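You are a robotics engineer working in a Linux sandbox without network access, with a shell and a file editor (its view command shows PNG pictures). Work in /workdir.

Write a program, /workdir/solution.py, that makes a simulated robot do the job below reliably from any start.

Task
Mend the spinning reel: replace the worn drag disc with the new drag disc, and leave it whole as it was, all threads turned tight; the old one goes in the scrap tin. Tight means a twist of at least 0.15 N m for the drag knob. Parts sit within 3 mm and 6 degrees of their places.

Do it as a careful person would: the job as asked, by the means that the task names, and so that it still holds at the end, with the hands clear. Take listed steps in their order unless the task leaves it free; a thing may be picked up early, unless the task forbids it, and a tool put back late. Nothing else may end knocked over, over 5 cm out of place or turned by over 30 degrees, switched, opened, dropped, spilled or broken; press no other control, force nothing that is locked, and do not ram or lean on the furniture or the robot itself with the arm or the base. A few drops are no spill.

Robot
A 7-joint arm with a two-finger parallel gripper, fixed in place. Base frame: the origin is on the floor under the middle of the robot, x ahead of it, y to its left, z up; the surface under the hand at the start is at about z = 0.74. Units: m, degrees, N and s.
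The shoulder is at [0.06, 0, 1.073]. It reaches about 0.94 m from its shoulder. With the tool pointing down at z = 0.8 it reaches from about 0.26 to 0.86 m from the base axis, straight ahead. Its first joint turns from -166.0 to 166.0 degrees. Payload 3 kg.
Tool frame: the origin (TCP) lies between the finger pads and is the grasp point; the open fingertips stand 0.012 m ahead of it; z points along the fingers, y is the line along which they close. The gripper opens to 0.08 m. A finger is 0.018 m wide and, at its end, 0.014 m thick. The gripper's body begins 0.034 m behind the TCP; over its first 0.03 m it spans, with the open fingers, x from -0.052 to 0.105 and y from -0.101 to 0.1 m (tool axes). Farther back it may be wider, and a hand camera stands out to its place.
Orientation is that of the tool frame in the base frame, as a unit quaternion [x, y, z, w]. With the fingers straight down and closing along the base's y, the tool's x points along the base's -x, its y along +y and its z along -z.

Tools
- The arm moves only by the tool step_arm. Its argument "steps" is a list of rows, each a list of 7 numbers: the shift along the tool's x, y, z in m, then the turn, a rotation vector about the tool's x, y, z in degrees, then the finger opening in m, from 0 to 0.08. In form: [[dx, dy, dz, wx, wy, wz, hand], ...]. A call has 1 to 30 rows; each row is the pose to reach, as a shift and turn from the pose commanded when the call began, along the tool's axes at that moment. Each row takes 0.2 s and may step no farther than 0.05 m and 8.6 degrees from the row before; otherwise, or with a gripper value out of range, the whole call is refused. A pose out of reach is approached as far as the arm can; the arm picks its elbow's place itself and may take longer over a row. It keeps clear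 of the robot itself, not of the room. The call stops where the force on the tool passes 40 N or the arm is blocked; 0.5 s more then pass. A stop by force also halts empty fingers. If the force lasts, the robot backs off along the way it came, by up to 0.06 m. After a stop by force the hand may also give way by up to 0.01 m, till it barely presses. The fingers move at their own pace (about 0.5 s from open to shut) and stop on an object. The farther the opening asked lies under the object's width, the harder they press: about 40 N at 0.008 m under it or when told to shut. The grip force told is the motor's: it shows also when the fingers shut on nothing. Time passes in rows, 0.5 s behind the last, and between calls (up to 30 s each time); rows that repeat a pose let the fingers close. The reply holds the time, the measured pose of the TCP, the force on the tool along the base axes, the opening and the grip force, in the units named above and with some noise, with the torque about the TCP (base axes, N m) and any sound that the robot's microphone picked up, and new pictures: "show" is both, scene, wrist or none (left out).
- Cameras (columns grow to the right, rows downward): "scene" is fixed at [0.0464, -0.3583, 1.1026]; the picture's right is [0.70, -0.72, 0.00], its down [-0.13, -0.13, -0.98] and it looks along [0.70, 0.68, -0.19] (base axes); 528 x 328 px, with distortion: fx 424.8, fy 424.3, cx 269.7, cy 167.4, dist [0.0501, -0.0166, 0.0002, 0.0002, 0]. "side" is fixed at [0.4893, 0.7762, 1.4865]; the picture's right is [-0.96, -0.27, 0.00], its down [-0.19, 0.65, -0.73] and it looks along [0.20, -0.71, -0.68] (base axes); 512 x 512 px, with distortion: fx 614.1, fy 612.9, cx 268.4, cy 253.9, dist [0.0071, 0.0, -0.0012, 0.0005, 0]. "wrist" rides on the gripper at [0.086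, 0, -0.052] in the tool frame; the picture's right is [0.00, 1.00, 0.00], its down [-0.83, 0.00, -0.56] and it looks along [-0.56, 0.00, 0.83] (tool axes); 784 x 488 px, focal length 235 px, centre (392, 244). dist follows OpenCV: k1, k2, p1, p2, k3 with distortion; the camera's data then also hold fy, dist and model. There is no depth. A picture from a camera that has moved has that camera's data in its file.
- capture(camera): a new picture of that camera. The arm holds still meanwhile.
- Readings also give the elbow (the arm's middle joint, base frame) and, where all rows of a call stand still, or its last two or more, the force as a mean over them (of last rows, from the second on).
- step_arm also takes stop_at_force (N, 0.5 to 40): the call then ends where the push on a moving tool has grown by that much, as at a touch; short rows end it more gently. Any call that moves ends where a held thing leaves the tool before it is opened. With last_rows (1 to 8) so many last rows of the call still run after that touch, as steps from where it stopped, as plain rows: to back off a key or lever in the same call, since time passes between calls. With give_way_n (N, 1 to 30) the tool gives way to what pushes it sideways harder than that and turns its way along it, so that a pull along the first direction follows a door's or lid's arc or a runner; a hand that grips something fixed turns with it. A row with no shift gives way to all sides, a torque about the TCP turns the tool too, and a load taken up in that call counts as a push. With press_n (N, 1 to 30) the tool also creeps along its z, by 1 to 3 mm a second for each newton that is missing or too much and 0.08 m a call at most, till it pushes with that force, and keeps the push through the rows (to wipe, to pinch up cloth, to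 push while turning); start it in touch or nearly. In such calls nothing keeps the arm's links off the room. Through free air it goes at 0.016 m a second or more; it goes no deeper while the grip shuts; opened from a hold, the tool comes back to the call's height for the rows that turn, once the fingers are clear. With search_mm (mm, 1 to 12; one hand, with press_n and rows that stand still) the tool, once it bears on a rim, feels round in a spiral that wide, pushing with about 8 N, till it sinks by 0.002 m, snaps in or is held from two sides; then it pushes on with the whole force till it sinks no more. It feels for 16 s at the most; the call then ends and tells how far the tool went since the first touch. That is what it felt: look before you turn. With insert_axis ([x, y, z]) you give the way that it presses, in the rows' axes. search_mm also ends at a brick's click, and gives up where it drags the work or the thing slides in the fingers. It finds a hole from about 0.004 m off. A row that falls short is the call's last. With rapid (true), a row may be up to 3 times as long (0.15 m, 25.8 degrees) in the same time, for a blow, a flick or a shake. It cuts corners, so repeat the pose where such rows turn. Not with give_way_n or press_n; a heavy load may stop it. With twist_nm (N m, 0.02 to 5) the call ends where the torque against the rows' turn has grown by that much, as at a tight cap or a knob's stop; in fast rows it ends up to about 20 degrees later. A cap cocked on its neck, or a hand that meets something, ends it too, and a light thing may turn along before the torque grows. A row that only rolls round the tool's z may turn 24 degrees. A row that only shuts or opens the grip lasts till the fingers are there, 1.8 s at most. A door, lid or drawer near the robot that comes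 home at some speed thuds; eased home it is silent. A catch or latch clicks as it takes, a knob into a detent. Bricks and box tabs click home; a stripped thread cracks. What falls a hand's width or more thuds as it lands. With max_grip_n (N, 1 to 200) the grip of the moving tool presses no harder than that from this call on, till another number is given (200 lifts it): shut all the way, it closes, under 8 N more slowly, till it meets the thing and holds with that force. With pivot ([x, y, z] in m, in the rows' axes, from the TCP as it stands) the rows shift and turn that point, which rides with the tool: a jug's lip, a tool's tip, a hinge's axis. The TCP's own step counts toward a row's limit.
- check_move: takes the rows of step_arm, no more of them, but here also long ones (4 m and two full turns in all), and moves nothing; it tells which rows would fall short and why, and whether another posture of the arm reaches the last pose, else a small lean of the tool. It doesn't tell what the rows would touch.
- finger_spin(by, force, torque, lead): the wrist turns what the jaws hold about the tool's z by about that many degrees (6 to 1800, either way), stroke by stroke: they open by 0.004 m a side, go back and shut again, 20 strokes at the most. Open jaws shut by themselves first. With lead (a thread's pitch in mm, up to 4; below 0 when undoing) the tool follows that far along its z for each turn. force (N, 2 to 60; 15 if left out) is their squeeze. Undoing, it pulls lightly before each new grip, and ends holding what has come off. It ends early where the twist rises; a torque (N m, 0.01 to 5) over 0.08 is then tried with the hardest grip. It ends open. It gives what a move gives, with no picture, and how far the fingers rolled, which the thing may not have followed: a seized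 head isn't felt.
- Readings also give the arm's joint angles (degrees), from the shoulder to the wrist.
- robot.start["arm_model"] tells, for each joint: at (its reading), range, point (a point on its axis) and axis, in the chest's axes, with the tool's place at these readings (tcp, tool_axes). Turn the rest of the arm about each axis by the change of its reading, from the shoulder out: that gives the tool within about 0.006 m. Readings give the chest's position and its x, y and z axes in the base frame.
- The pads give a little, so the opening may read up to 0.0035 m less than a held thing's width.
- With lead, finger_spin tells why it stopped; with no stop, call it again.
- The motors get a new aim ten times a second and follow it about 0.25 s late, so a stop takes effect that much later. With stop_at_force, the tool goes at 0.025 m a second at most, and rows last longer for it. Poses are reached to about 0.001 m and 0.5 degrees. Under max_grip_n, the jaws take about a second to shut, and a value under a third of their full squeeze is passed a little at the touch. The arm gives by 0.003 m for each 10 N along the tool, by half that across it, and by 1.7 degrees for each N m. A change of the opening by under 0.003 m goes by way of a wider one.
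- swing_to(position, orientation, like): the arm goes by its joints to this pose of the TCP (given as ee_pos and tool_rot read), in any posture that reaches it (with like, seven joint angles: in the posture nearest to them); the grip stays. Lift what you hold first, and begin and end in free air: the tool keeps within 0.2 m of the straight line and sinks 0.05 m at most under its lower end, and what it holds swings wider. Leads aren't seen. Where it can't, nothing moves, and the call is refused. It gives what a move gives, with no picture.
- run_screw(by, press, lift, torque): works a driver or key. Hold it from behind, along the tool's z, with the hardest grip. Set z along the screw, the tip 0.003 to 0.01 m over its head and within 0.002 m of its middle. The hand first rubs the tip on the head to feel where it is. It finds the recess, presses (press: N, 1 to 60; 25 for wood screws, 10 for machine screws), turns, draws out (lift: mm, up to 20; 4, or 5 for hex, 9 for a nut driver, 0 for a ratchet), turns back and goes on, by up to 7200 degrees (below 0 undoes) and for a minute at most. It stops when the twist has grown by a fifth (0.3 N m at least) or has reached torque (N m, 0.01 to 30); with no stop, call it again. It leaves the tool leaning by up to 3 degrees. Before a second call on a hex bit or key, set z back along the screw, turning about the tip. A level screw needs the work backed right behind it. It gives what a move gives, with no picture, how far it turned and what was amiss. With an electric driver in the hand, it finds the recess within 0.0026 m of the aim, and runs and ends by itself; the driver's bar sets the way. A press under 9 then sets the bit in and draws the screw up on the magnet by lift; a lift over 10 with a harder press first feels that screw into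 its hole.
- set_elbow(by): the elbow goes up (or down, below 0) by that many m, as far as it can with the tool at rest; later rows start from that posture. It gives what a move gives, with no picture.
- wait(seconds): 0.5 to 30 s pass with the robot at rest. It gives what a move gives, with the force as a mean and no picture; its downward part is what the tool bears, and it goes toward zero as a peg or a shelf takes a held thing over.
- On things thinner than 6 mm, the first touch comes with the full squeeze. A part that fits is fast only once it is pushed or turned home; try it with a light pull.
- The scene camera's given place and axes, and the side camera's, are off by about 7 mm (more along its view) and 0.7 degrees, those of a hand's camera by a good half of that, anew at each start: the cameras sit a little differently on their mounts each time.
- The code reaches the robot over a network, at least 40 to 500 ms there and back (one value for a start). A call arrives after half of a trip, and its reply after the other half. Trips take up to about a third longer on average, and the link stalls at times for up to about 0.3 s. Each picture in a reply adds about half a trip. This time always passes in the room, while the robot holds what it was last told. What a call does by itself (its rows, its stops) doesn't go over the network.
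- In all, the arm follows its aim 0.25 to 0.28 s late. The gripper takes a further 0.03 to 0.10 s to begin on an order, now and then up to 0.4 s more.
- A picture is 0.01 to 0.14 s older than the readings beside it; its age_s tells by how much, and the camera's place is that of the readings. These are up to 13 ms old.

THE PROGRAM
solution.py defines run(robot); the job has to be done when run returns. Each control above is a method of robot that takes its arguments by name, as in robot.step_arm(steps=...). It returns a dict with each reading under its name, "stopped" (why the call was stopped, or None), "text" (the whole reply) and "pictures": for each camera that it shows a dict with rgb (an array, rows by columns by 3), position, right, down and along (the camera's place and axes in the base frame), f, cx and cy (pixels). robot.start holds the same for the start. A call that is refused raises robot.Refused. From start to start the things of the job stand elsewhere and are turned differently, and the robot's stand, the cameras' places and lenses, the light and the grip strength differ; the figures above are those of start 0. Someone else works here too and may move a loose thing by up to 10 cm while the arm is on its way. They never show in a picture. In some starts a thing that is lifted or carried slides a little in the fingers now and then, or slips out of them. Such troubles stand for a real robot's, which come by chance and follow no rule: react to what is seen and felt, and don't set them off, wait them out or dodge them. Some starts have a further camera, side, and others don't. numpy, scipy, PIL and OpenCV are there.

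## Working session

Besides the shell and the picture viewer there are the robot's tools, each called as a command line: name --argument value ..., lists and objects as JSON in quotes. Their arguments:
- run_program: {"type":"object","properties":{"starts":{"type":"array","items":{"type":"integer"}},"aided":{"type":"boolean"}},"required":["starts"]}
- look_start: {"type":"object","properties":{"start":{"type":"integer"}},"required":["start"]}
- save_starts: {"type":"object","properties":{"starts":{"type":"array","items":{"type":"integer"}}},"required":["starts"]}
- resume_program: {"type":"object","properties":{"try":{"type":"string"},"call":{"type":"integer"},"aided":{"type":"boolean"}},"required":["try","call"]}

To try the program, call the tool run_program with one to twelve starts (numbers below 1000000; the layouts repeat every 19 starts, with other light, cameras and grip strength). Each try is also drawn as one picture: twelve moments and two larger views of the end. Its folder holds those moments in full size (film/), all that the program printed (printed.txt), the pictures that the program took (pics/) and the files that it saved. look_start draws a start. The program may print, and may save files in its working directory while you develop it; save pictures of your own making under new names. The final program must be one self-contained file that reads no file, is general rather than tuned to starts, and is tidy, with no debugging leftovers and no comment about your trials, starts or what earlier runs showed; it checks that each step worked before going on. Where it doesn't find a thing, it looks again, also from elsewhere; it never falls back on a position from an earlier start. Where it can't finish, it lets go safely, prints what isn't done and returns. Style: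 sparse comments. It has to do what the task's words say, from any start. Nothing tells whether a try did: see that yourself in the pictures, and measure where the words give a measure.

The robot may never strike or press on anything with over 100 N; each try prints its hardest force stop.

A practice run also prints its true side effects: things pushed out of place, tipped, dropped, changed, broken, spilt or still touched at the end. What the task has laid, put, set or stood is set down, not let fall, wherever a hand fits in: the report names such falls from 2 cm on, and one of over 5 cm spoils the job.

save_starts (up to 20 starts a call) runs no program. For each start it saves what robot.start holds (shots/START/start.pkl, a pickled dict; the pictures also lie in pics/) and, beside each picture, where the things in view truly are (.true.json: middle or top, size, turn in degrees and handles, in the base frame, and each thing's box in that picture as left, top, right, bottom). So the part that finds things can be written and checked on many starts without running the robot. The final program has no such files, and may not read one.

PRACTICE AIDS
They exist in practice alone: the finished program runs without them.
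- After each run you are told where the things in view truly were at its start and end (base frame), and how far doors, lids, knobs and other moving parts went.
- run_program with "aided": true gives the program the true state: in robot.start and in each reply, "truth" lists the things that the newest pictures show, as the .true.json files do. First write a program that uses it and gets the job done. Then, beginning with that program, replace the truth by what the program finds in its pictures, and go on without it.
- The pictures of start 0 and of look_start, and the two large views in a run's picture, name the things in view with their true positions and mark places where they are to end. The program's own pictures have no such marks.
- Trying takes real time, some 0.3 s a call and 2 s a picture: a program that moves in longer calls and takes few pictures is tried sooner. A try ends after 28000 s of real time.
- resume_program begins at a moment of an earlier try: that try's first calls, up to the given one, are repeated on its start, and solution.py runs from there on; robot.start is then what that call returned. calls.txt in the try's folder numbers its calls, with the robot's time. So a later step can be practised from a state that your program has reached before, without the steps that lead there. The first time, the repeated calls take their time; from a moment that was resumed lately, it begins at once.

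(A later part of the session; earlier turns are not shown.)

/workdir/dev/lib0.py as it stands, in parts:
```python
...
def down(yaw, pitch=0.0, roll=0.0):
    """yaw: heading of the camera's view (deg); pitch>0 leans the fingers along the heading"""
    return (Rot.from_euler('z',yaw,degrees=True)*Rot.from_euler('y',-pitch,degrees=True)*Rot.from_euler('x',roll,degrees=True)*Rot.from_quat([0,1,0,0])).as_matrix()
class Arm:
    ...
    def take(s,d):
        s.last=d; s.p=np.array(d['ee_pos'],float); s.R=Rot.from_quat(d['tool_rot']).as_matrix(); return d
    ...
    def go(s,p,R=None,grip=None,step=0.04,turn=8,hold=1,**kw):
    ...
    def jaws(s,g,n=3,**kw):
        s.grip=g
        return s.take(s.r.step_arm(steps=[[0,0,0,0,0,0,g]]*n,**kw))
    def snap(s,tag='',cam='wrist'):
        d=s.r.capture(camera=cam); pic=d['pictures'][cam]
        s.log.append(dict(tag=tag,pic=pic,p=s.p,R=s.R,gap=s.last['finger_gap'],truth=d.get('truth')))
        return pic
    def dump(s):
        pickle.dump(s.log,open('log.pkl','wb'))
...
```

run_program --starts '[6]' --aided true

```text
start 6: the program ran to its end; ended at 189 s after 129 calls; force stops 0; side effects: none; picture: runs/003_start6/film.png
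truly, at the start (base frame, m): reel spool middle [0.705, 0.05, 0.869], turned -90.0 degrees; new drag disc middle [0.678, 0.224, 0.756], turned -144.0 degrees; drag knob middle [0.705, 0.05, 0.913], turned -90.0 degrees; worn drag disc middle [0.705, 0.05, 0.896], turned -90.0 degrees; scrap tin top [0.68, -0.11, 0.754], turned -90.0 degrees
truly, at the end (base frame, m): reel spool middle [0.705, 0.05, 0.869], turned -90.0 degrees; new drag disc middle [0.678, 0.224, 0.756], turned -144.0 degrees; drag knob middle [0.705, 0.05, 0.918], turned -90.0 degrees; worn drag disc middle [0.705, 0.05, 0.896], turned -90.0 degrees; scrap tin top [0.68, -0.11, 0.754], turned -90.0 degrees; spinning reel middle [0.728, 0.058, 0.83], turned -90.0 degrees; reel board middle [0.72, 0.05, 0.748], turned -90.0 degrees; scrap tin middle [0.68, -0.11, 0.759], turned -90.0 degrees; spinning reel leaflet middle [0.973, 0.038, 0.873], turned -89.0 degrees
3, 0.9, -3.3] T [0.35, -0.13, -0.02] gap 0.0113 42.2  {'mean force': [3.65, 2.29, -3.68]}
shut 117.9 [0.7048, 0.05, 0.9267] yaw -89.9 F [2.1, -0.2, 0.5] T [-0.03, -0.03, 0.0] gap 0.0113 42.1  {'mean force': [1.85, 0.01, -0.06]}
turned 121.0 [0.7048, 0.0498, 0.9271] yaw 90.1 F [1.5, -2.2, 0.0] T [0.01, -0.04, 0.06] gap 0.0113 42.6  {'mean force': [1.15, -1.61, 0.2]}
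    ([0.705, 0.05, 0.916], -90.0, 0, [0.905, 0.927])
 pull 122.9 [0.7048, 0.0498, 0.9272] yaw 90.0 F [-0.6, -1.1, -2.8] T [0.04, -0.04, 0.04] gap 0.0113 41.1  {'mean force': [-0.02, -0.81, -2.35]}
shut 132.3 [0.7048, 0.0497, 0.9267] yaw -89.9 F [3.0, -0.1, -0.3] T [-0.01, 0.02, 0.01] gap 0.0113 41.7  {'mean force': [2.06, 0.02, 0.06]}
turned 135.4 [0.7047, 0.0502, 0.9271] yaw 90.6 F [3.3, 0.3, 0.0] T [0.09, -0.23, -0.03] gap 0.0113 41.7  {'mean force': [3.28, 0.08, -0.22]}
    ([0.705, 0.05, 0.916], 91.0, 0, [0.905, 0.928])
 pull 137.3 [0.7046, 0.0502, 0.9271] yaw 90.6 F [3.8, -0.3, -3.7] T [0.07, -0.22, 0.01] gap 0.0113 41.5  {'mean force': [4.54, 0.11, -3.64]}
shut 146.7 [0.7046, 0.0496, 0.9263] yaw -89.7 F [-2.1, -1.0, 0.5] T [-0.01, 0.04, -0.02] gap 0.011 42.2  {'mean force': [-2.09, -0.03, 0.13]}
turned 149.8 [0.7048, 0.05, 0.9268] yaw 90.4 F [-4.1, 0.7, 0.3] T [0.01, -0.01, -0.05] gap 0.011 42.5  {'mean force': [-3.47, 1.4, 0.98]}
    ([0.705, 0.05, 0.917], -90.0, 0, [0.906, 0.928])
 pull 151.7 [0.7048, 0.05, 0.9268] yaw 90.4 F [-3.3, 0.4, -2.8] T [0.0, -0.07, 0.0] gap 0.011 42.1  {'mean force': [-2.44, 1.01, -3.1]}
shut 161.1 [0.7045, 0.05, 0.9277] yaw -90.2 F [1.0, 0.4, -0.4] T [0.02, 0.0, 0.0] gap 0.0112 41.9  {'mean force': [0.53, 0.02, -0.08]}
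turned 164.2 [0.7045, 0.0498, 0.9281] yaw 90.0 F [-0.4, -0.6, 0.3] T [0.02, 0.0, -0.02] gap 0.0112 41.7  {'mean force': [0.02, -0.45, 0.0]}
    ([0.705, 0.05, 0.917], 90.0, 0, [0.906, 0.928])
 pull 166.1 [0.7045, 0.0498, 0.9281] yaw 90.0 F [0.6, 0.1, -5.2] T [0.0, 0.0, 0.04] gap 0.0112 42.2  {'mean force': [0.87, 0.12, -4.53]}
shut 175.5 [0.7046, 0.0496, 0.928] yaw -90.2 F [-0.6, 0.8, 0.1] T [0.01, 0.02, 0.01] gap 0.0112 41.9  {'mean force': [-0.68, 0.07, -0.04]}
turned 178.6 [0.7049, 0.0504, 0.9282] yaw 90.2 F [-3.0, 1.9, 2.8] T [0.0, -0.02, -0.01] gap 0.0112 41.5  {'mean force': [-2.17, 1.95, 2.66]}
    ([0.705, 0.05, 0.918], -90.0, 0, [0.907, 0.929])
 pull 180.5 [0.7049, 0.0504, 0.9282] yaw 90.0 F [-0.7, 2.6, -1.0] T [0.01, -0.05, 0.01] gap 0.0112 41.9  {'mean force': [-0.98, 2.18, -1.35]}
    ([0.705, 0.05, 0.918], -90.0, 0, [0.907, 0.929])
```

```bash
cd /workdir; head -42 runs/003_start6/printed.txt | cut -c1-170; grep -A0 '^    (' runs/003_start6/printed.txt
```

```text
shut 7.9 [0.7049, 0.0502, 0.9242] yaw -90.0 F [1.4, 0.5, 0.0] T [0.04, 0.0, -0.01] gap 0.0111 42.2  {'mean force': [0.11, -0.09, 0.2]}
time: 7.9
ee_pos: [0.7049, 0.0502, 0.9242]
tool_rot: [0.707, 0.707, -0.001, -0.001]
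force: [1.4, 0.5, 0.0]
mean force: [0.11, -0.09, 0.2]
wrist_torque: [0.04, 0.0, -0.01]
finger_gap: 0.0111
grip_force: 42.2
joint angles: [12.7, 26.7, -9.1, 104.2, 5.4, 49.6, 91.1]
elbow: [0.2744, 0.0349, 1.3175]
joints allow a turn about the tool's z of: [30.0, -330.0]
chest position: [0.0, -0.0001, 1.073]
chest axes: [[1.0, 0.0, 0.0], [0.0, 1.0, 0.0], [0.0, 0.0, 1.0]]
  t 9.3 [0.7049, 0.0502, 0.9242] yaw -87.0 F [0.7, 1.2, 0.1] T [0.01, 0.05, -0.03] gap 0.0111 41.8  {'mean force': [0.11, 0.55, 0.21]}
  t 10.6 [0.7049, 0.0501, 0.9242] yaw -83.8 F [1.0, -0.2, 0.7] T [0.02, -0.03, -0.08] gap 0.0111 42.2  {'mean force': [-0.03, 0.29, -0.08]}
  t 11.9 [0.7049, 0.0501, 0.9242] yaw -81.1 F [0.7, -0.5, -0.3] T [0.01, 0.01, -0.01] gap 0.0111 42.1  {'mean force': [0.37, -0.61, 0.0]}
  t 13.2 [0.7049, 0.0501, 0.9242] yaw -78.1 F [-1.0, 2.4, 0.9] T [0.39, 0.09, -0.05] gap 0.0111 42.6  {'mean force': [-0.76, 1.48, -0.06]}
  t 14.6 [0.705, 0.0501, 0.9242] yaw -74.9 F [-0.3, 0.0, 0.4] T [0.3, 0.11, -0.09] gap 0.0111 41.8  {'mean force': [0.29, 0.84, 0.09]}
  t 15.9 [0.705, 0.0501, 0.9242] yaw -71.9 F [-1.1, -1.1, 0.9] T [0.26, 0.1, -0.02] gap 0.0111 41.8  {'mean force': [0.52, -0.24, -0.11]}
turned 18.8 [0.7049, 0.0506, 0.9246] yaw 90.2 F [-1.8, 1.7, 0.0] T [-0.02, 0.02, 0.0] gap 0.0111 41.7  {'mean force': [-1.72, 1.92, 0.01]}
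    ([0.705, 0.05, 0.913], 90.0, 0, [0.902, 0.924])
 pull 20.6 [0.7049, 0.0505, 0.9246] yaw 90.3 F [-0.2, 2.9, -4.2] T [0.02, -0.06, -0.01] gap 0.0111 42.0  {'mean force': [-0.33, 2.58, -4.18]}
shut 30.5 [0.7052, 0.0499, 0.9237] yaw -89.8 F [-1.3, 0.2, 0.1] T [0.03, 0.0, 0.02] gap 0.0113 41.9  {'mean force': [-1.16, -0.04, -0.09]}
turned 33.6 [0.7051, 0.0504, 0.924] yaw 90.5 F [-3.0, -1.0, 0.6] T [-0.35, 0.05, 0.01] gap 0.0113 42.2  {'mean force': [-3.61, -0.68, 0.32]}
    ([0.705, 0.05, 0.914], -89.0, 0, [0.903, 0.925])
 pull 35.4 [0.7052, 0.0504, 0.924] yaw 90.5 F [0.1, 0.3, -5.0] T [-0.24, -0.14, 0.02] gap 0.0113 41.8  {'mean force': [0.63, 0.53, -4.17]}
shut 44.9 [0.7054, 0.0505, 0.925] yaw -90.2 F [-2.1, -0.2, 0.2] T [0.11, 0.05, 0.01] gap 0.011 42.6  {'mean force': [-1.34, 0.7, 0.26]}
turned 48.0 [0.7053, 0.0498, 0.9253] yaw 89.7 F [-0.4, 0.2, 3.1] T [-0.18, -0.11, 0.05] gap 0.0109 42.1  {'mean force': [-0.88, 0.56, 2.35]}
    ([0.705, 0.05, 0.914], 90.0, 0, [0.903, 0.925])
 pull 49.8 [0.7053, 0.0498, 0.9253] yaw 89.6 F [-0.7, 1.9, -3.1] T [-0.26, -0.09, 0.04] gap 0.0109 41.9  {'mean force': [0.48, 0.26, -2.42]}
shut 59.3 [0.7052, 0.05, 0.9247] yaw -90.0 F [1.0, 0.5, 0.6] T [-0.01, 0.04, -0.01] gap 0.0112 41.9  {'mean force': [0.57, 0.0, 0.01]}
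turned 62.4 [0.7052, 0.0503, 0.9251] yaw 90.1 F [-1.8, 1.5, 1.3] T [0.24, 0.08, -0.01] gap 0.0112 42.1  {'mean force': [-1.94, 1.81, 1.54]}
    ([0.705, 0.05, 0.914], -90.0, 0, [0.903, 0.925])
 pull 64.2 [0.7053, 0.0502, 0.9252] yaw 90.0 F [-0.5, 3.0, -3.4] T [0.16, -0.07, 0.03] gap 0.0112 42.3  {'mean force': [-0.76, 2.4, -3.68]}
shut 74.0 [0.7053, 0.0505, 0.9246] yaw -90.1 F [1.0, 0.5, 1.2] T [-0.01, -0.03, -0.01] gap 0.0113 41.7  {'mean force': [0.75, 0.32, 1.47]}
turned 77.1 [0.7052, 0.0495, 0.925] yaw 90.4 F [-0.1, 1.2, 2.5] T [0.06, 0.03, -0.03] gap 0.0113 42.0  {'mean force': [0.03, -0.3, 2.39]}
    ([0.705, 0.05, 0.915], 90.0, 0, [0.904, 0.926])
 pull 79.0 [0.7052, 0.0495, 0.925] yaw 90.1 F [0.7, -0.4, -2.5] T [0.03, 0.0, 0.0] gap 0.0113 42.2  {'mean force': [0.89, -0.07, -1.48]}
shut 88.4 [0.7054, 0.05, 0.9256] yaw -90.2 F [-0.7, -0.7, 0.1] T [0.0, -0.01, 0.03] gap 0.0113 41.9  {'mean force': [-0.65, -0.03, 0.0]}
turned 91.5 [0.7054, 0.0499, 0.926] yaw 89.8 F [0.8, 0.6, -0.8] T [-0.25, -0.07, 0.03] gap 0.0113 41.6  {'mean force': [-0.44, 0.19, 0.0]}
    ([0.705, 0.05, 0.915], -90.0, 0, [0.904, 0.926])
    ([0.705, 0.05, 0.913], 90.0, 0, [0.902, 0.924])
--
    ([0.705, 0.05, 0.914], -89.0, 0, [0.903, 0.925])
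--
    ([0.705, 0.05, 0.914], 90.0, 0, [0.903, 0.925])
--
    ([0.705, 0.05, 0.914], -90.0, 0, [0.903, 0.925])
--
    ([0.705, 0.05, 0.915], 90.0, 0, [0.904, 0.926])
--
    ([0.705, 0.05, 0.915], -90.0, 0, [0.904, 0.926])
--
    ([0.705, 0.05, 0.916], 90.0, 0, [0.905, 0.927])
--
    ([0.705, 0.05, 0.916], -90.0, 0, [0.905, 0.927])
--
    ([0.705, 0.05, 0.916], 91.0, 0, [0.905, 0.928])
--
    ([0.705, 0.05, 0.917], -90.0, 0, [0.906, 0.928])
--
    ([0.705, 0.05, 0.917], 90.0, 0, [0.906, 0.928])
--
    ([0.705, 0.05, 0.918], -90.0, 0, [0.907, 0.929])
--
    ([0.705, 0.05, 0.918], -90.0, 0, [0.907, 0.929])
```

```bash
cd /workdir/dev; tail -5 ../runs/003_start6/calls.txt; cat >> lib0.py <<'EOF'
def yaw_of(R): return np.degrees(np.arctan2(-R[1,0],-R[0,0]))
def brief(tag,d):
    print(tag,d['time'],d['ee_pos'],'yaw %.1f'%yaw_of(Rot.from_quat(d['tool_rot']).as_matrix()),'F',d.get('mean force',d['force']),'T',d['wrist_torque'],'gap',d['finger_gap'],d['grip_force'],d['stopped'] or '', [l for l in d['text'].split('\n') if l.split(':')[0] not in ('time','ee_pos','tool_rot','force','mean force','wrist_torque','finger_gap','grip_force','joint angles','elbow','chest position','chest axes') and not l.startswith('joints allow')] or '')
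def kn(a,name='drag knob',tag=''):
    a.snap(tag); t={x['name']:x for x in a.log[-1]['truth']}.get(name); print('   ',name,t and (t['centre'],t['yaw'],t['tilt'],t['foot_top_z'])); return t
up=np.array([0,0,1.])
EOF
cat > e3.py <<'EOF'
def run(robot):
    a=Arm(robot); h=0
    g=np.array([0.705,0.05,0.9283])
    for i in range(12):
        a.go(g,down(h-90),grip=0.05,turn=8); a.go(g,down(h-90),hold=2)
        d=a.jaws(0,4); brief('shut',d)
        d=a.take(robot.step_arm(steps=[[0,0,-0.00004*j,0,0,-18*j,0] for j in range(1,11)]+[[0,0,-0.0004,0,0,-180,0]]*2))
        brief('turned',d); kn(a)
        z=a.p[2]
        d=a.take(robot.step_arm(steps=[[0,0,-0.002,0,0,0,0]]*4)); brief(' pull',d)
        if a.p[2]-z>0.001:
            break
        d=a.take(robot.step_arm(steps=[[0,0,0.002,0,0,0,0]]*2))
        d=a.jaws(0.05,3)
        d=a.take(robot.step_arm(steps=[[0,0,0,0,0,22.5*j,0.05] for j in range(1,9)]))
        g[2]+=0.0004
    a.grip=0
    d=a.go(a.p+up*0.03,step=0.005); brief('up',d); kn(a,tag='held')
    a.dump()
EOF
cat lib0.py e3.py > ../solution.py
```

```text
125 183.1 s step_arm
126 185.6 s step_arm
127 185.8 s capture
128 188.2 s step_arm
129 188.4 s capture
```

resume_program --try "003_start6" --call 127 --aided true

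```text
start 6: the program ran to its end; ended at 197 s after 8 calls; force stops 0; side effects: drag knob is still touched; picture: runs/004_start6/film.png
truly, at the start (base frame, m): reel spool middle [0.705, 0.05, 0.869], turned -90.0 degrees; new drag disc middle [0.678, 0.224, 0.756], turned -144.0 degrees; drag knob middle [0.705, 0.05, 0.913], turned -90.0 degrees; worn drag disc middle [0.705, 0.05, 0.896], turned -90.0 degrees; scrap tin top [0.68, -0.11, 0.754], turned -90.0 degrees
truly, at the end (base frame, m): reel spool middle [0.705, 0.05, 0.869], turned -90.0 degrees; new drag disc middle [0.678, 0.224, 0.756], turned -144.0 degrees; drag knob middle [0.705, 0.05, 0.95], turned 90.0 degrees; worn drag disc middle [0.705, 0.05, 0.896], turned -90.0 degrees; scrap tin top [0.68, -0.11, 0.754], turned -90.0 degrees; spinning reel middle [0.728, 0.058, 0.83], turned -90.0 degrees; reel board middle [0.72, 0.05, 0.748], turned -90.0 degrees; scrap tin middle [0.68, -0.11, 0.759], turned -90.0 degrees; spinning reel leaflet middle [0.973, 0.038, 0.873], turned -89.0 degrees
shut 189.0 [0.7049, 0.05, 0.9278] yaw -89.8 F [-1.56, -0.08, 0.1] T [-0.01, 0.01, -0.04] gap 0.0113 42.6  
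turned 192.1 [0.7052, 0.0499, 0.928] yaw 90.2 F [0.09, 0.02, 0.28] T [-0.02, -0.01, -0.02] gap 0.0113 42.2  
    drag knob ([0.705, 0.05, 0.918], 90.0, 0, [0.907, 0.929])
 pull 194.0 [0.705, 0.0499, 0.9302] yaw 90.1 F [-0.2, 0.0, -0.3] T [-0.02, 0.01, -0.01] gap 0.0113 41.9  
up 196.3 [0.7048, 0.0503, 0.9601] yaw 90.1 F [-0.3, 1.1, -0.4] T [-0.03, -0.02, -0.01] gap 0.0113 42.1  
    drag knob ([0.705, 0.05, 0.95], 90.0, 0, [0.939, 0.961])
```

```bash
cd /workdir/dev; tail -2 ../runs/004_start6/calls.txt; cat > e4.py <<'EOF'
def run(robot):
    a=Arm(robot); h=0
    a.take(robot.step_arm(steps=[[0,0,0,0,0,0,0]])); a.grip=0
    k=np.array([0.705,0.05,0])
    a.go([0.705,0.05,0.98],down(0)); a.snap('heldknob')
    park=np.array([0.76,-0.07,0]) 
    park=np.array([0.56,0.05,0])
    a.go(park+up*0.98,down(0)); a.go(park+up*0.775,down(0)); a.snap('heldknob'); brief('low',a.last)
    d=a.go(park+up*0.755,down(0),stop_at_force=3,step=0.002); brief('touch',d)
    d=a.jaws(0.05); brief('open',d); kn(a,tag='knobdown')
    a.go(a.p+up*0.03); kn(a,tag='knobdown')
    a.go(park+up*0.98)
    a.go(k+up*0.93,down(0),grip=0.06); a.snap('shaft')
    a.go(k+up*0.93,down(60)); a.snap('shaft')
    a.go(k+up*0.93,down(0))
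    a.go(k+up*0.9035,step=0.01); a.go(k+up*0.9035,down(0),hold=2); a.snap('pre'); brief('pre',a.last)
    d=a.jaws(0,4); brief('shut',d); a.snap('shut')
    d=a.go(a.p+up*0.025,step=0.004); brief('lift',d); kn(a,'worn drag disc','heldworn')
    a.go(a.p+up*0.03)
    t=np.array([0.68,-0.11,0])
    a.go(t+up*a.p[2]); a.go(t+up*0.80); a.snap('tin')
    d=a.go(t+up*0.76,stop_at_force=3,step=0.002); brief('touch',d)
    d=a.jaws(0.04); kn(a,'worn drag disc','intin')
    a.go(a.p+up*0.05); kn(a,'worn drag disc','intin')
    a.go(t+up*0.98); a.go(k+up*0.98); a.snap('bare'); a.go(k+up*0.93); a.snap('bare')
    a.go(k+up*0.98)
    n=np.array([0.678,0.224,0])
    a.go(n+up*0.98); a.go(n+up*0.80,grip=0.06); a.snap('new'); a.go(n+up*0.7635,step=0.01); a.go(n+up*0.7635,down(0),hold=2); a.snap('newpre')
    d=a.jaws(0,4); brief('shut',d); a.snap('newshut')
    a.go(n+up*0.80); kn(a,'new drag disc','heldnew')
    a.go(n+up*0.95); a.go(k+up*0.95); kn(a,'new drag disc','heldnew')
    a.go(k+up*0.927,down(0),hold=2); a.go(k+up*0.927,down(0),hold=2); kn(a,'new drag disc','heldnew')
    a.dump()
EOF
cat lib0.py e4.py > ../solution.py
```

```text
134 196.3 s step_arm
135 196.5 s capture
```

resume_program --try "004_start6" --call 135 --aided true

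```text
start 6: the program ran to its end; ended at 266 s after 55 calls; force stops 0; side effects: drag disc is still touched; picture: runs/005_start6/film.png
truly, at the start (base frame, m): reel spool middle [0.705, 0.05, 0.869], turned -90.0 degrees; new drag disc middle [0.678, 0.224, 0.756], turned -144.0 degrees; drag knob middle [0.705, 0.05, 0.913], turned -90.0 degrees; worn drag disc middle [0.705, 0.05, 0.896], turned -90.0 degrees; scrap tin top [0.68, -0.11, 0.754], turned -90.0 degrees
truly, at the end (base frame, m): reel spool middle [0.705, 0.05, 0.869], turned -90.0 degrees; new drag disc middle [0.705, 0.05, 0.92], turned -144.0 degrees; drag knob middle [0.559, 0.051, 0.751], turned 0.0 degrees; worn drag disc middle [0.679, -0.109, 0.76], turned -90.0 degrees; scrap tin top [0.68, -0.11, 0.754], turned -90.0 degrees; spinning reel middle [0.728, 0.058, 0.83], turned -90.0 degrees; reel board middle [0.72, 0.05, 0.748], turned -90.0 degrees; scrap tin middle [0.68, -0.11, 0.759], turned -90.0 degrees; spinning reel leaflet middle [0.973, 0.038, 0.873], turned -89.0 degrees
low 204.9 [0.5598, 0.0481, 0.775] yaw 0.1 F [-0.3, 0.0, 0.8] T [0.0, 0.02, -0.01] gap 0.0112 42.4  
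touch 207.8 [0.5588, 0.0505, 0.7613] yaw 0.1 F [0.3, -0.1, 0.7] T [-0.02, 0.02, 0.01] gap 0.0112 42.0 stopped in row 9: the force on the tool changed by as much as was asked; the commanded pose now lies on the row's line, as far along as the tool got ["stopped in row 9: the force on the tool changed by as much as was asked; the commanded pose now lies on the row's line, as far along as the tool got"]
open 209.3 [0.5598, 0.0511, 0.7612] yaw -0.0 F [-0.08, -0.15, 0.34] T [-0.04, -0.01, 0.04] gap 0.0501 0.1  
    drag knob ([0.559, 0.051, 0.751], 0.0, 0, [0.74, 0.762])
    drag knob ([0.559, 0.051, 0.751], 0.0, 0, [0.74, 0.762])
pre 223.2 [0.7052, 0.0497, 0.9027] yaw 0.2 F [0.35, 0.02, 0.02] T [0.0, -0.02, 0.03] gap 0.0603 0.1  
shut 225.4 [0.7052, 0.0496, 0.9027] yaw 0.2 F [0.05, -0.02, 0.02] T [0.0, -0.02, -0.01] gap 0.0269 41.9  
lift 228.1 [0.705, 0.0493, 0.9281] yaw 0.2 F [-0.4, -1.0, -0.2] T [-0.01, -0.02, -0.01] gap 0.0269 42.2  
    worn drag disc ([0.705, 0.049, 0.922], -89.0, 1, [0.915, 0.928])
touch 238.0 [0.6787, -0.109, 0.7665] yaw -0.2 F [0.6, 0.5, -0.2] T [-0.03, 0.0, 0.0] gap 0.0269 42.4 stopped in row 19: the force on the tool changed by as much as was asked; the commanded pose now lies on the row's line, as far along as the tool got ["stopped in row 19: the force on the tool changed by as much as was asked; the commanded pose now lies on the row's line, as far along as the tool got"]
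    worn drag disc ([0.679, -0.109, 0.76], -90.0, 0, [0.754, 0.766])
    worn drag disc ([0.679, -0.109, 0.76], -90.0, 0, [0.754, 0.766])
shut 257.6 [0.6779, 0.224, 0.7632] yaw 0.2 F [0.06, 0.02, -0.42] T [0.02, -0.01, -0.01] gap 0.0261 41.8  
    new drag disc ([0.677, 0.225, 0.793], -144.0, 0, [0.787, 0.799])
    new drag disc ([0.706, 0.051, 0.943], -144.0, 0, [0.937, 0.949])
    new drag disc ([0.705, 0.05, 0.92], -144.0, 0, [0.914, 0.926])
```

```bash
cd /workdir; cat > dev/tiles.py <<'EOF'
import sys,pickle,cv2,numpy as np
# tiles.py log.pkl tags|idx crop size ncols [gamma]
L=pickle.load(open(sys.argv[1],'rb')); sel=sys.argv[2].split(',')
x0,y0,x1,y1=map(int,sys.argv[3].split(',')); sc=float(sys.argv[4]); nc=int(sys.argv[5]); g=float(sys.argv[6]) if len(sys.argv)>6 else 0.7
T=[]
for i,e in enumerate(L):
    if e['tag'] in sel or str(i) in sel or sel==['all']:
        im=e['pic']['rgb'][y0:y1,x0:x1,::-1]
        im=(255*(im/255.)**g).astype(np.uint8)
        im=cv2.resize(im,None,fx=sc,fy=sc,interpolation=cv2.INTER_CUBIC if sc>1 else cv2.INTER_AREA)
        cv2.putText(im,f"{i} {e['tag']}",(3,14),0,0.5,(0,255,255),1); T.append(im)
while len(T)%nc: T.append(T[0]*0)
cv2.imwrite('/tmp/a.png',np.vstack([np.hstack(T[i:i+nc]) for i in range(0,len(T),nc)]))
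EOF
python3 dev/tiles.py runs/005_start6/log.pkl all 292,220,492,420 1.55 5
```

```text
(no output)
```

View /tmp/a.png

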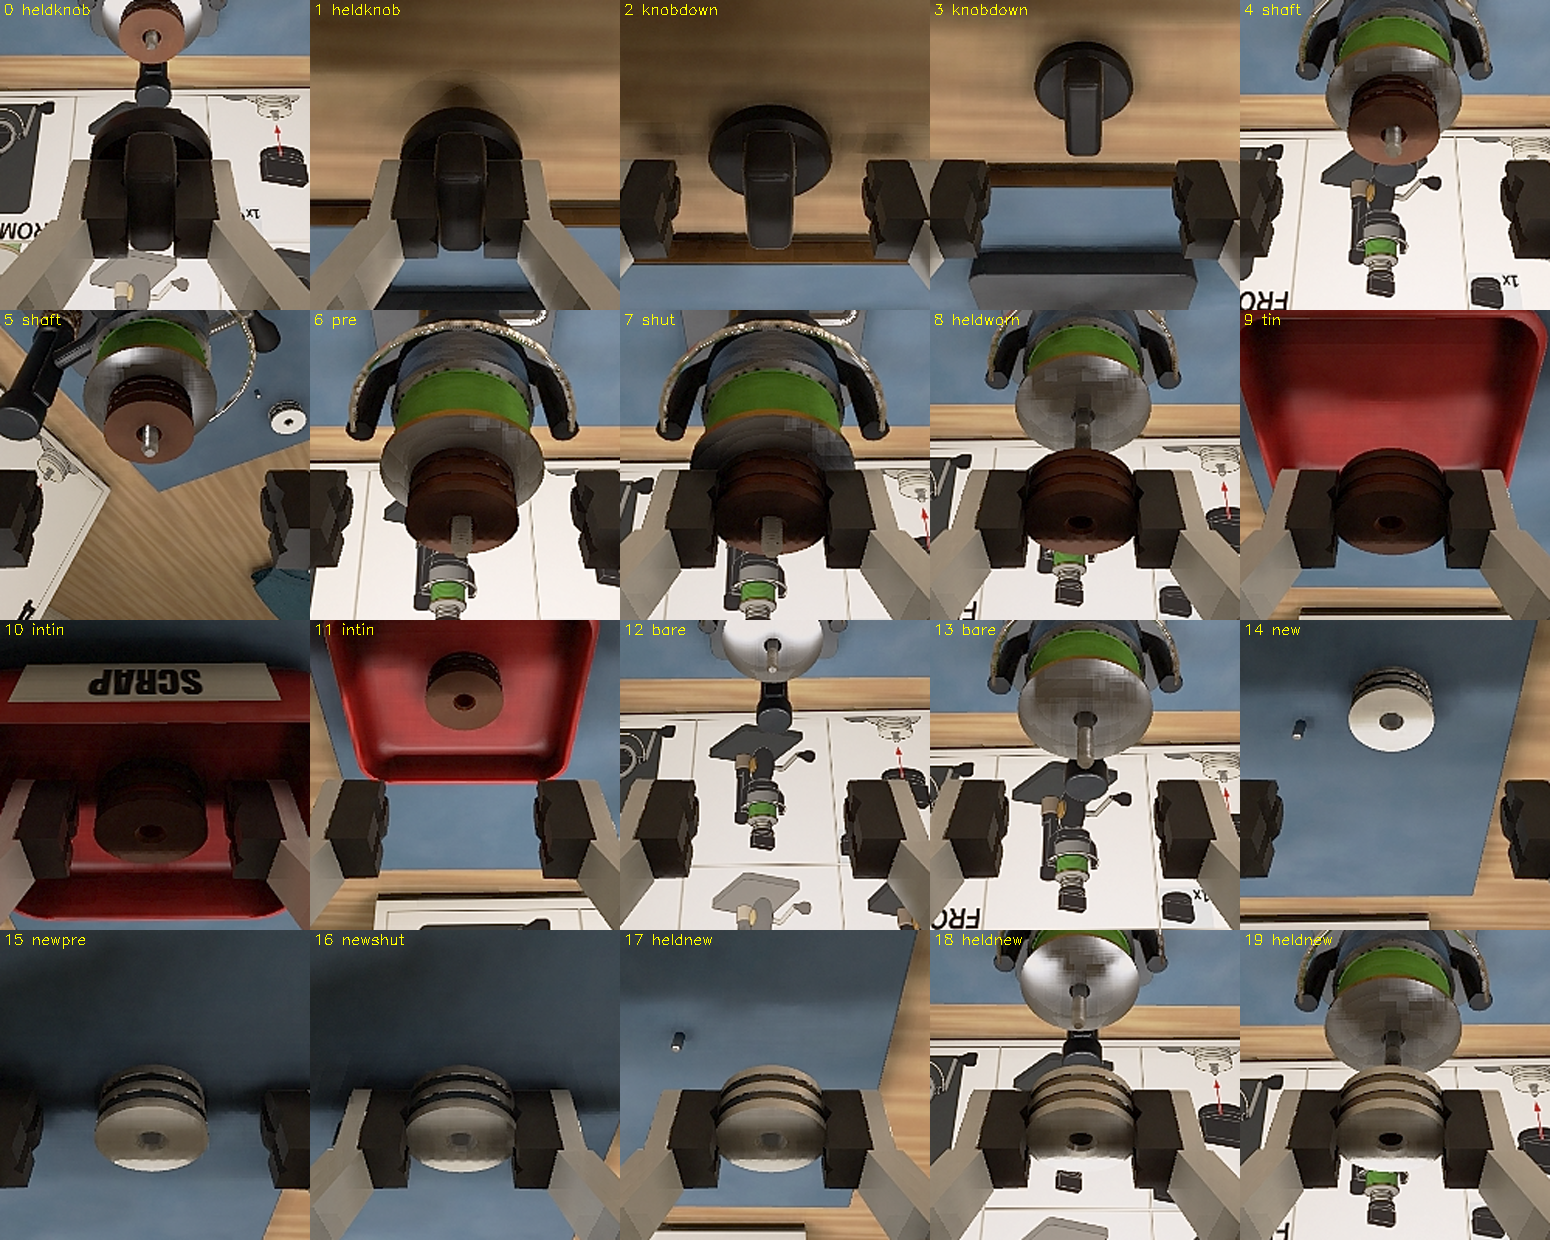

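```bash
cd /workdir/dev; tail -1 ../runs/005_start6/calls.txt; cat > e5.py <<'EOF'
def run(robot):
    a=Arm(robot); h=0
    a.take(robot.step_arm(steps=[[0,0,0,0,0,0,0]])); a.grip=0
    k=np.array([0.705,0.05,0])
    a.go(k+up*0.925,down(0),hold=2);brief('above',a.last)
    d=a.go(k+up*0.899,step=0.001,stop_at_force=3); brief('ins',d); kn(a,'new drag disc','seated')
    d=a.jaws(0.05); kn(a,'new drag disc','seated')
    a.go(k+up*0.93); a.snap('seated')
    a.go(k+up*0.98)
    park=np.array([0.559,0.051,0])
    a.go(park+up*0.98); a.go(park+up*0.79,down(0),grip=0.04); a.go(park+up*0.7615,step=0.01); a.go(park+up*0.7615,down(0),hold=2)
    d=a.jaws(0,4); brief('shut',d)
    a.go(park+up*0.96); kn(a)
    a.go(k+up*0.96,down(90)); a.go(k+up*0.936,down(90),hold=2); a.go(k+up*0.936,down(90),hold=2); kn(a,tag='above')
    d=a.go(k+up*0.92,step=0.001,stop_at_force=3); brief('ins',d); kn(a,tag='on')
    for i in range(16):
        d=a.take(robot.step_arm(steps=[[0,0,0.00004*j,0,0,18*j,0] for j in range(1,11)]+[[0,0,0.0004,0,0,180,0]]*2,twist_nm=0.15,**({'press_n':4} if i<2 else {})))
        brief('turned',d); kn(a)
        if d['stopped']: break
        if i<2:
            z=a.p[2]
            d=a.take(robot.step_arm(steps=[[0,0,-0.003,0,0,0,0]]*4)); brief(' pull',d)
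            d=a.go([a.p[0],a.p[1],z],step=0.001,stop_at_force=2) if a.p[2]-z>0.001 else a.take(robot.step_arm(steps=[[0,0,0.002,0,0,0,0]]*2))
        d=a.jaws(0.05,3)
        d=a.take(robot.step_arm(steps=[[0,0,0,0,0,-22.5*j,0.05] for j in range(1,9)]))
        a.go([0.705,0.05,a.p[2]],down(90))
        d=a.jaws(0,4); brief('shut',d)
    a.dump()
EOF
cat lib0.py e5.py > ../solution.py
```

```text
190 266.3 s capture
```

resume_program --try "005_start6" --call 190 --aided true

```text
start 6: the program ran to its end; ended at 433 s after 100 calls; force stops 0; side effects: drag knob is still touched; picture: runs/006_start6/film.png
truly, at the start (base frame, m): reel spool middle [0.705, 0.05, 0.869], turned -90.0 degrees; new drag disc middle [0.678, 0.224, 0.756], turned -144.0 degrees; drag knob middle [0.705, 0.05, 0.913], turned -90.0 degrees; worn drag disc middle [0.705, 0.05, 0.896], turned -90.0 degrees; scrap tin top [0.68, -0.11, 0.754], turned -90.0 degrees
truly, at the end (base frame, m): reel spool middle [0.705, 0.05, 0.869], turned -90.0 degrees; new drag disc middle [0.705, 0.05, 0.896], turned -145.0 degrees; drag knob middle [0.705, 0.05, 0.913], turned 83.0 degrees; worn drag disc middle [0.679, -0.109, 0.76], turned -90.0 degrees; scrap tin top [0.68, -0.11, 0.754], turned -90.0 degrees; spinning reel middle [0.728, 0.058, 0.83], turned -90.0 degrees; reel board middle [0.72, 0.05, 0.748], turned -90.0 degrees; scrap tin middle [0.68, -0.11, 0.759], turned -90.0 degrees; spinning reel leaflet middle [0.973, 0.038, 0.873], turned -89.0 degrees
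.1, 0.02] gap 0.0112 42.0  
    drag knob ([0.705, 0.05, 0.916], -90.0, 0, [0.905, 0.927])
shut 357.4 [0.7051, 0.0494, 0.9264] yaw 89.2 F [-1.81, -0.12, 2.99] T [0.03, -0.02, 0.02] gap 0.0112 42.3  
turned 360.5 [0.705, 0.0501, 0.926] yaw -90.6 F [-2.27, 2.12, 4.72] T [-0.01, 0.02, 0.0] gap 0.0112 42.0  
    drag knob ([0.705, 0.05, 0.915], 90.0, 0, [0.904, 0.926])
shut 368.1 [0.7052, 0.0495, 0.9252] yaw 89.4 F [-0.37, 0.01, 2.18] T [-0.15, -0.02, 0.02] gap 0.0114 42.1  
turned 371.2 [0.7051, 0.05, 0.9248] yaw -90.6 F [0.18, 1.31, 3.28] T [-0.07, 0.22, 0.01] gap 0.0114 42.2  
    drag knob ([0.705, 0.05, 0.915], -91.0, 0, [0.904, 0.926])
shut 378.4 [0.7052, 0.0495, 0.9253] yaw 89.6 F [-0.88, 0.0, 2.34] T [0.02, -0.08, 0.01] gap 0.0112 42.0  
turned 381.5 [0.7054, 0.05, 0.925] yaw -90.9 F [2.51, 0.87, 3.6] T [-0.02, 0.13, -0.04] gap 0.0112 42.1  
    drag knob ([0.705, 0.05, 0.914], 89.0, 0, [0.903, 0.926])
shut 388.9 [0.7053, 0.0504, 0.924] yaw 89.9 F [-0.77, 0.01, 0.22] T [0.01, 0.0, -0.03] gap 0.0113 42.1  
turned 392.1 [0.7052, 0.0493, 0.9235] yaw -90.7 F [0.87, -1.95, 2.27] T [-0.17, -0.03, 0.02] gap 0.0113 42.1  
    drag knob ([0.705, 0.05, 0.914], -91.0, 0, [0.903, 0.925])
shut 399.3 [0.7053, 0.0506, 0.9253] yaw 89.7 F [0.34, 0.02, 4.12] T [0.09, 0.04, 0.0] gap 0.011 41.6  
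turned 402.4 [0.705, 0.0493, 0.9248] yaw -90.6 F [-0.86, -1.11, 3.96] T [-0.36, -0.07, 0.01] gap 0.011 41.7  
    drag knob ([0.705, 0.05, 0.914], 89.0, 0, [0.903, 0.925])
shut 409.8 [0.7051, 0.0499, 0.9243] yaw 89.0 F [-1.04, -0.08, 3.44] T [0.01, 0.02, -0.02] gap 0.011 41.7  
turned 412.9 [0.7052, 0.05, 0.9239] yaw -90.6 F [-2.07, -0.53, 3.55] T [0.05, -0.23, -0.02] gap 0.011 42.1  
    drag knob ([0.705, 0.05, 0.913], -91.0, 0, [0.902, 0.924])
shut 420.4 [0.7051, 0.0495, 0.924] yaw 89.7 F [0.26, 0.03, 2.43] T [-0.03, -0.04, -0.04] gap 0.0111 42.3  
turned 423.9 [0.705, 0.05, 0.9236] yaw -90.0 F [2.15, 0.95, 3.54] T [-0.27, -0.02, 0.07] gap 0.0111 42.1  
    drag knob ([0.705, 0.05, 0.913], 90.0, 0, [0.902, 0.924])
shut 431.3 [0.7053, 0.0502, 0.9225] yaw 89.4 F [1.43, 1.14, 1.57] T [-0.01, 0.12, 0.01] gap 0.0109 41.8  
turned 432.4 [0.7054, 0.0502, 0.9225] yaw 83.4 F [1.0, 0.0, 0.3] T [0.05, -0.01, 0.12] gap 0.0109 41.7 stopped in row 2: the torque grew by the amount asked; the commanded pose is now the measured one ['stopped in row 2: the torque grew by the amount asked; the commanded pose is now the measured one']
    drag knob ([0.705, 0.05, 0.913], 83.0, 0, [0.902, 0.924])
```

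```bash
cd /workdir; head -22 runs/006_start6/printed.txt | cut -c1-200; python3 dev/tiles.py runs/006_start6/log.pkl 0,1,2,4,5 292,220,492,420 1.55 5
```

```text
above 268.1 [0.7045, 0.0504, 0.9252] yaw -0.2 F [0.01, -0.14, -0.49] T [0.05, 0.02, 0.01] gap 0.026 41.7  
ins 273.9 [0.7046, 0.0493, 0.9043] yaw -0.2 F [-0.1, 0.3, 0.4] T [0.01, 0.02, 0.03] gap 0.026 42.1 stopped in row 25: the force on the tool changed by as much as was asked; the commanded pose now lies
    new drag disc ([0.705, 0.049, 0.896], -144.0, 0, [0.89, 0.902])
    new drag disc ([0.705, 0.049, 0.896], -144.0, 0, [0.89, 0.902])
shut 287.0 [0.5589, 0.0515, 0.762] yaw -0.2 F [0.08, 0.03, 0.09] T [0.01, -0.01, 0.02] gap 0.0109 41.8  
    drag knob ([0.559, 0.05, 0.95], 0.0, 0, [0.939, 0.961])
    drag knob ([0.705, 0.05, 0.925], 90.0, 0, [0.913, 0.936])
ins 298.0 [0.7046, 0.0499, 0.9285] yaw 89.9 F [0.0, -0.3, 0.1] T [0.05, -0.06, -0.01] gap 0.011 41.7 stopped in row 9: the force on the tool changed by as much as was asked; the commanded pose now lie
    drag knob ([0.705, 0.05, 0.918], 90.0, 0, [0.907, 0.929])
turned 301.7 [0.7046, 0.0498, 0.9281] yaw -90.3 F [-0.63, -0.43, 3.93] T [0.31, 0.04, -0.03] gap 0.011 41.8  
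    drag knob ([0.705, 0.05, 0.917], -90.0, 0, [0.906, 0.928])
 pull 303.6 [0.7046, 0.0498, 0.9282] yaw -90.1 F [0.15, -0.26, -2.09] T [0.44, 0.04, -0.05] gap 0.011 41.6  
shut 311.6 [0.705, 0.0504, 0.9278] yaw 89.5 F [-1.69, -0.16, 0.1] T [0.02, 0.04, -0.06] gap 0.0112 41.9  
turned 314.9 [0.7049, 0.0494, 0.9273] yaw -90.6 F [-1.56, -1.83, 3.74] T [-0.28, 0.01, 0.0] gap 0.0112 42.2  
    drag knob ([0.705, 0.05, 0.917], 89.0, 0, [0.906, 0.928])
 pull 316.7 [0.7049, 0.0494, 0.9273] yaw -90.5 F [0.66, -2.22, 0.15] T [-0.25, -0.05, 0.0] gap 0.0112 41.8  
shut 324.6 [0.705, 0.049, 0.9269] yaw 89.9 F [0.84, -1.1, 1.8] T [0.06, 0.06, -0.02] gap 0.0112 42.4  
turned 327.7 [0.705, 0.0506, 0.9265] yaw -90.3 F [0.85, 3.13, 2.25] T [-0.31, -0.04, -0.06] gap 0.0112 41.8  
    drag knob ([0.705, 0.05, 0.916], -91.0, 0, [0.905, 0.928])
shut 335.8 [0.7049, 0.0501, 0.9268] yaw 89.8 F [-1.4, -0.04, 3.16] T [0.08, -0.14, -0.01] gap 0.0114 41.4  
turned 338.9 [0.7049, 0.0497, 0.9264] yaw -90.2 F [-1.35, 0.08, 4.35] T [-0.02, 0.1, 0.02] gap 0.0114 42.4  
    drag knob ([0.705, 0.05, 0.916], 90.0, 0, [0.905, 0.927])
```

View /tmp/a.png

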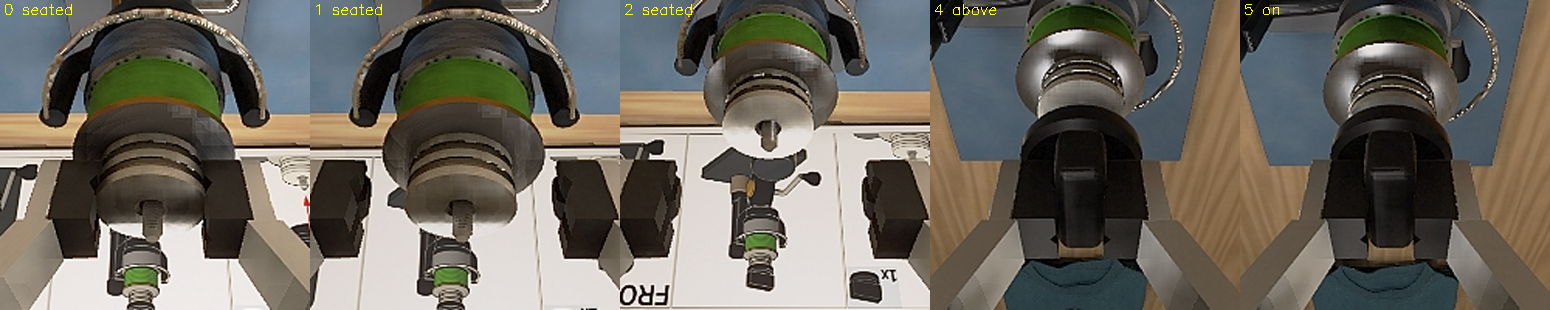

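```bash
cd /workdir/dev; grep -n "29[5-9]\.\|30[01]\." ../runs/006_start6/calls.txt | head; tail -2 ../runs/006_start6/calls.txt; cat > e6.py <<'EOF'
def tq(a,n=5):
    v=[a.take(a.r.wait(seconds=0.5))['wrist_torque'][2] for _ in range(n)]
    return '%.3f+-%.3f'%(np.mean(v),np.std(v))
def run(robot):
    a=Arm(robot); h=0
    a.take(robot.step_arm(steps=[[0,0,0,0,0,0,0]])); a.grip=0
    print(tq(a), yaw_of(a.R))
    for i in range(14):
        d=a.take(robot.step_arm(steps=[[0,0,0,0,0,2,0]]*3)); print(i,'%.1f'%yaw_of(a.R),tq(a),d['finger_gap'],d['force'],d.get('sound'), d['stopped'])
        if 'crack' in d['text']: print(d['text'])
        if i%3==2: kn(a)
        if d['wrist_torque'][2]>0.8: break
    a.jaws(0.045); kn(a); print(tq(a))
    a.jaws(0,4)
    for i in range(10):
        d=a.take(robot.step_arm(steps=[[0,0,0,0,0,-3,0]]*3)); print(i,'%.1f'%yaw_of(a.R),tq(a,3),d['finger_gap'])
    kn(a)
EOF
cat lib0.py e6.py > ../solution.py
```

```text
209:209 295.2 s step_arm
210:210 295.4 s capture
211:211 298.0 s step_arm
212:212 298.2 s capture
213:213 301.7 s step_arm
214:214 301.9 s capture
289 432.4 s step_arm
290 432.6 s capture
```

resume_program --try "006_start6" --call 290 --aided true

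```text
start 6: the program ran to its end; ended at 601 s after 143 calls; force stops 0; side effects: drag knob is still touched; picture: runs/007_start6/film.png
truly, at the start (base frame, m): reel spool middle [0.705, 0.05, 0.869], turned -90.0 degrees; new drag disc middle [0.678, 0.224, 0.756], turned -144.0 degrees; drag knob middle [0.705, 0.05, 0.913], turned -90.0 degrees; worn drag disc middle [0.705, 0.05, 0.896], turned -90.0 degrees; scrap tin top [0.68, -0.11, 0.754], turned -90.0 degrees
truly, at the end (base frame, m): reel spool middle [0.705, 0.05, 0.869], turned -90.0 degrees; new drag disc middle [0.705, 0.05, 0.896], turned -145.0 degrees; drag knob middle [0.705, 0.05, 0.913], turned 87.0 degrees; worn drag disc middle [0.679, -0.109, 0.76], turned -90.0 degrees; scrap tin top [0.68, -0.11, 0.754], turned -90.0 degrees; spinning reel middle [0.728, 0.059, 0.83], turned -90.0 degrees; reel board middle [0.72, 0.05, 0.748], turned -90.0 degrees; scrap tin middle [0.68, -0.11, 0.759], turned -90.0 degrees; spinning reel leaflet middle [0.973, 0.038, 0.873], turned -89.0 degrees
0.030+-0.011 85.54135043167287
0 84.0 0.050+-0.035 0.011 [-0.4, 0.5, 0.4] None None
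1 81.7 0.032+-0.025 0.011 [0.7, -0.2, -1.4] None None
2 79.7 0.050+-0.037 0.011 [0.5, -0.3, 1.1] None None
    drag knob ([0.705, 0.05, 0.913], 80.0, 0, [0.902, 0.924])
3 78.0 0.054+-0.023 0.011 [-0.6, -0.5, 0.7] None None
4 76.0 0.058+-0.040 0.011 [-0.1, 0.2, -0.5] None None
5 74.2 0.028+-0.019 0.011 [1.0, -0.6, -0.1] None None
    drag knob ([0.705, 0.05, 0.913], 74.0, 0, [0.902, 0.924])
6 72.2 0.064+-0.051 0.011 [1.0, 0.0, -0.4] None None
7 70.0 0.082+-0.032 0.011 [-0.6, 0.6, -0.1] None None
8 68.2 0.072+-0.028 0.011 [0.0, -0.1, -1.0] None None
    drag knob ([0.705, 0.05, 0.913], 68.0, 0, [0.902, 0.924])
9 66.3 0.110+-0.077 0.011 [-0.3, -1.2, 0.8] None None
10 64.3 0.064+-0.034 0.011 [1.0, 0.3, 0.3] None None
11 62.3 0.082+-0.052 0.011 [-0.2, -0.6, 0.0] None None
    drag knob ([0.705, 0.05, 0.913], 62.0, 0, [0.902, 0.924])
12 60.4 0.112+-0.067 0.011 [0.7, -0.2, -0.1] None None
13 58.3 0.130+-0.054 0.011 [1.0, 0.0, -0.1] None None
    drag knob ([0.705, 0.05, 0.913], 58.0, 0, [0.902, 0.924])
-0.004+-0.027
0 60.3 -0.097+-0.038 0.0112
1 63.3 -0.103+-0.059 0.0112
2 66.3 -0.073+-0.029 0.0112
3 69.2 -0.087+-0.046 0.0112
4 72.2 -0.080+-0.033 0.0112
5 75.5 -0.037+-0.026 0.0112
6 78.6 -0.053+-0.017 0.0112
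7 81.7 -0.057+-0.017 0.0112
8 84.5 -0.047+-0.029 0.0112
9 87.2 -0.030+-0.014 0.0112
    drag knob ([0.705, 0.05, 0.913], 87.0, 0, [0.902, 0.924])
```

```bash
cd /workdir/dev; cat > e6.py <<'EOF'
def tq(a,n=5):
    v=[a.take(a.r.wait(seconds=0.5))['wrist_torque'][2] for _ in range(n)]
    return '%.3f+-%.3f'%(np.mean(v),np.std(v))
def run(robot):
    a=Arm(robot); h=0
    a.take(robot.step_arm(steps=[[0,0,0,0,0,0,0]])); a.grip=0
    for i in range(22):
        d=a.take(robot.step_arm(steps=[[0,0,0,0,0,4,0],[0,0,0,0,0,8,0]])); print(i,'%.1f'%yaw_of(a.R),d['wrist_torque'][2],tq(a,6),d['finger_gap'],d['force'],d.get('sound'), d['stopped'])
        if 'crack' in d['text']: print(d['text'])
        if i%4==3: kn(a)
        if d['wrist_torque'][2]>1.5: break
    kn(a)
EOF
cat lib0.py e6.py > ../solution.py
```

```text
(no output)
```

resume_program --try "006_start6" --call 290 --aided true

```text
start 6: the program ran to its end; ended at 617 s after 161 calls; force stops 0; side effects: drag knob is still touched; picture: runs/008_start6/film.png
truly, at the start (base frame, m): reel spool middle [0.705, 0.05, 0.869], turned -90.0 degrees; new drag disc middle [0.678, 0.224, 0.756], turned -144.0 degrees; drag knob middle [0.705, 0.05, 0.913], turned -90.0 degrees; worn drag disc middle [0.705, 0.05, 0.896], turned -90.0 degrees; scrap tin top [0.68, -0.11, 0.754], turned -90.0 degrees
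truly, at the end (base frame, m): reel spool middle [0.705, 0.052, 0.869], turned 153.0 degrees; new drag disc middle [0.705, 0.052, 0.896], turned 98.0 degrees; drag knob middle [0.705, 0.052, 0.913], turned -89.0 degrees; worn drag disc middle [0.678, -0.109, 0.76], turned -90.0 degrees; scrap tin top [0.68, -0.11, 0.754], turned -90.0 degrees; spinning reel middle [0.702, 0.027, 0.83], turned 153.0 degrees; reel board middle [0.72, 0.05, 0.748], turned -90.0 degrees; scrap tin middle [0.68, -0.11, 0.759], turned -90.0 degrees; spinning reel leaflet middle [0.973, 0.038, 0.873], turned -89.0 degrees
0 77.8 0.2 0.043+-0.014 0.011 [0.3, 0.0, -0.7] None None
1 70.0 0.15 0.070+-0.034 0.011 [0.7, 0.3, 0.3] None None
2 62.3 0.27 0.083+-0.065 0.011 [0.4, -1.7, 1.2] None None
3 54.6 0.5 0.168+-0.101 0.011 [-0.4, 0.3, 0.2] None None
    drag knob ([0.705, 0.05, 0.913], 54.0, 0, [0.902, 0.924])
4 46.8 0.51 0.182+-0.094 0.011 [-0.1, 0.2, 0.1] None None
5 38.7 0.5 0.270+-0.093 0.0111 [-1.5, 0.7, 0.3] None None
6 30.7 0.49 0.277+-0.048 0.0113 [-0.2, 0.4, -0.8] None None
7 22.4 0.5 0.273+-0.052 0.0113 [0.3, 0.4, 2.1] None None
    drag knob ([0.704, 0.051, 0.913], 23.0, 0, [0.902, 0.924])
8 14.3 0.3 0.235+-0.029 0.0113 [-1.6, 1.2, -0.2] None None
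9 6.2 0.29 0.173+-0.048 0.0112 [0.2, -0.5, 0.1] None None
10 -1.3 0.4 0.240+-0.100 0.0112 [1.0, -0.5, 0.6] None None
11 -10.1 0.24 0.143+-0.026 0.0112 [3.1, -1.3, 0.4] None None
    drag knob ([0.704, 0.051, 0.913], -10.0, 0, [0.902, 0.924])
12 -17.6 0.46 0.262+-0.079 0.0112 [-1.4, 1.1, 0.0] None None
13 -25.7 0.36 0.175+-0.020 0.0112 [-1.0, -1.0, -0.2] None None
14 -33.6 0.48 0.217+-0.076 0.0112 [0.7, -0.3, 0.3] None None
15 -41.5 0.46 0.242+-0.062 0.0112 [1.7, 1.6, -0.6] None None
    drag knob ([0.705, 0.052, 0.913], -41.0, 0, [0.902, 0.924])
16 -49.2 0.56 0.302+-0.087 0.0112 [-0.3, 0.0, -0.5] None None
17 -57.7 0.45 0.208+-0.059 0.0112 [-0.5, -1.3, 0.0] None None
18 -65.5 0.53 0.263+-0.097 0.0112 [0.4, -2.5, 0.1] None None
19 -73.5 0.44 0.305+-0.072 0.0112 [-0.2, -0.8, 0.6] None None
    drag knob ([0.705, 0.052, 0.913], -73.0, 0, [0.902, 0.924])
20 -81.2 0.62 0.327+-0.096 0.0112 [-0.4, 0.3, 0.3] None None
21 -89.7 0.38 0.258+-0.037 0.0112 [1.5, -1.5, -0.2] None None
    drag knob ([0.705, 0.052, 0.913], -89.0, 0, [0.902, 0.924])
```

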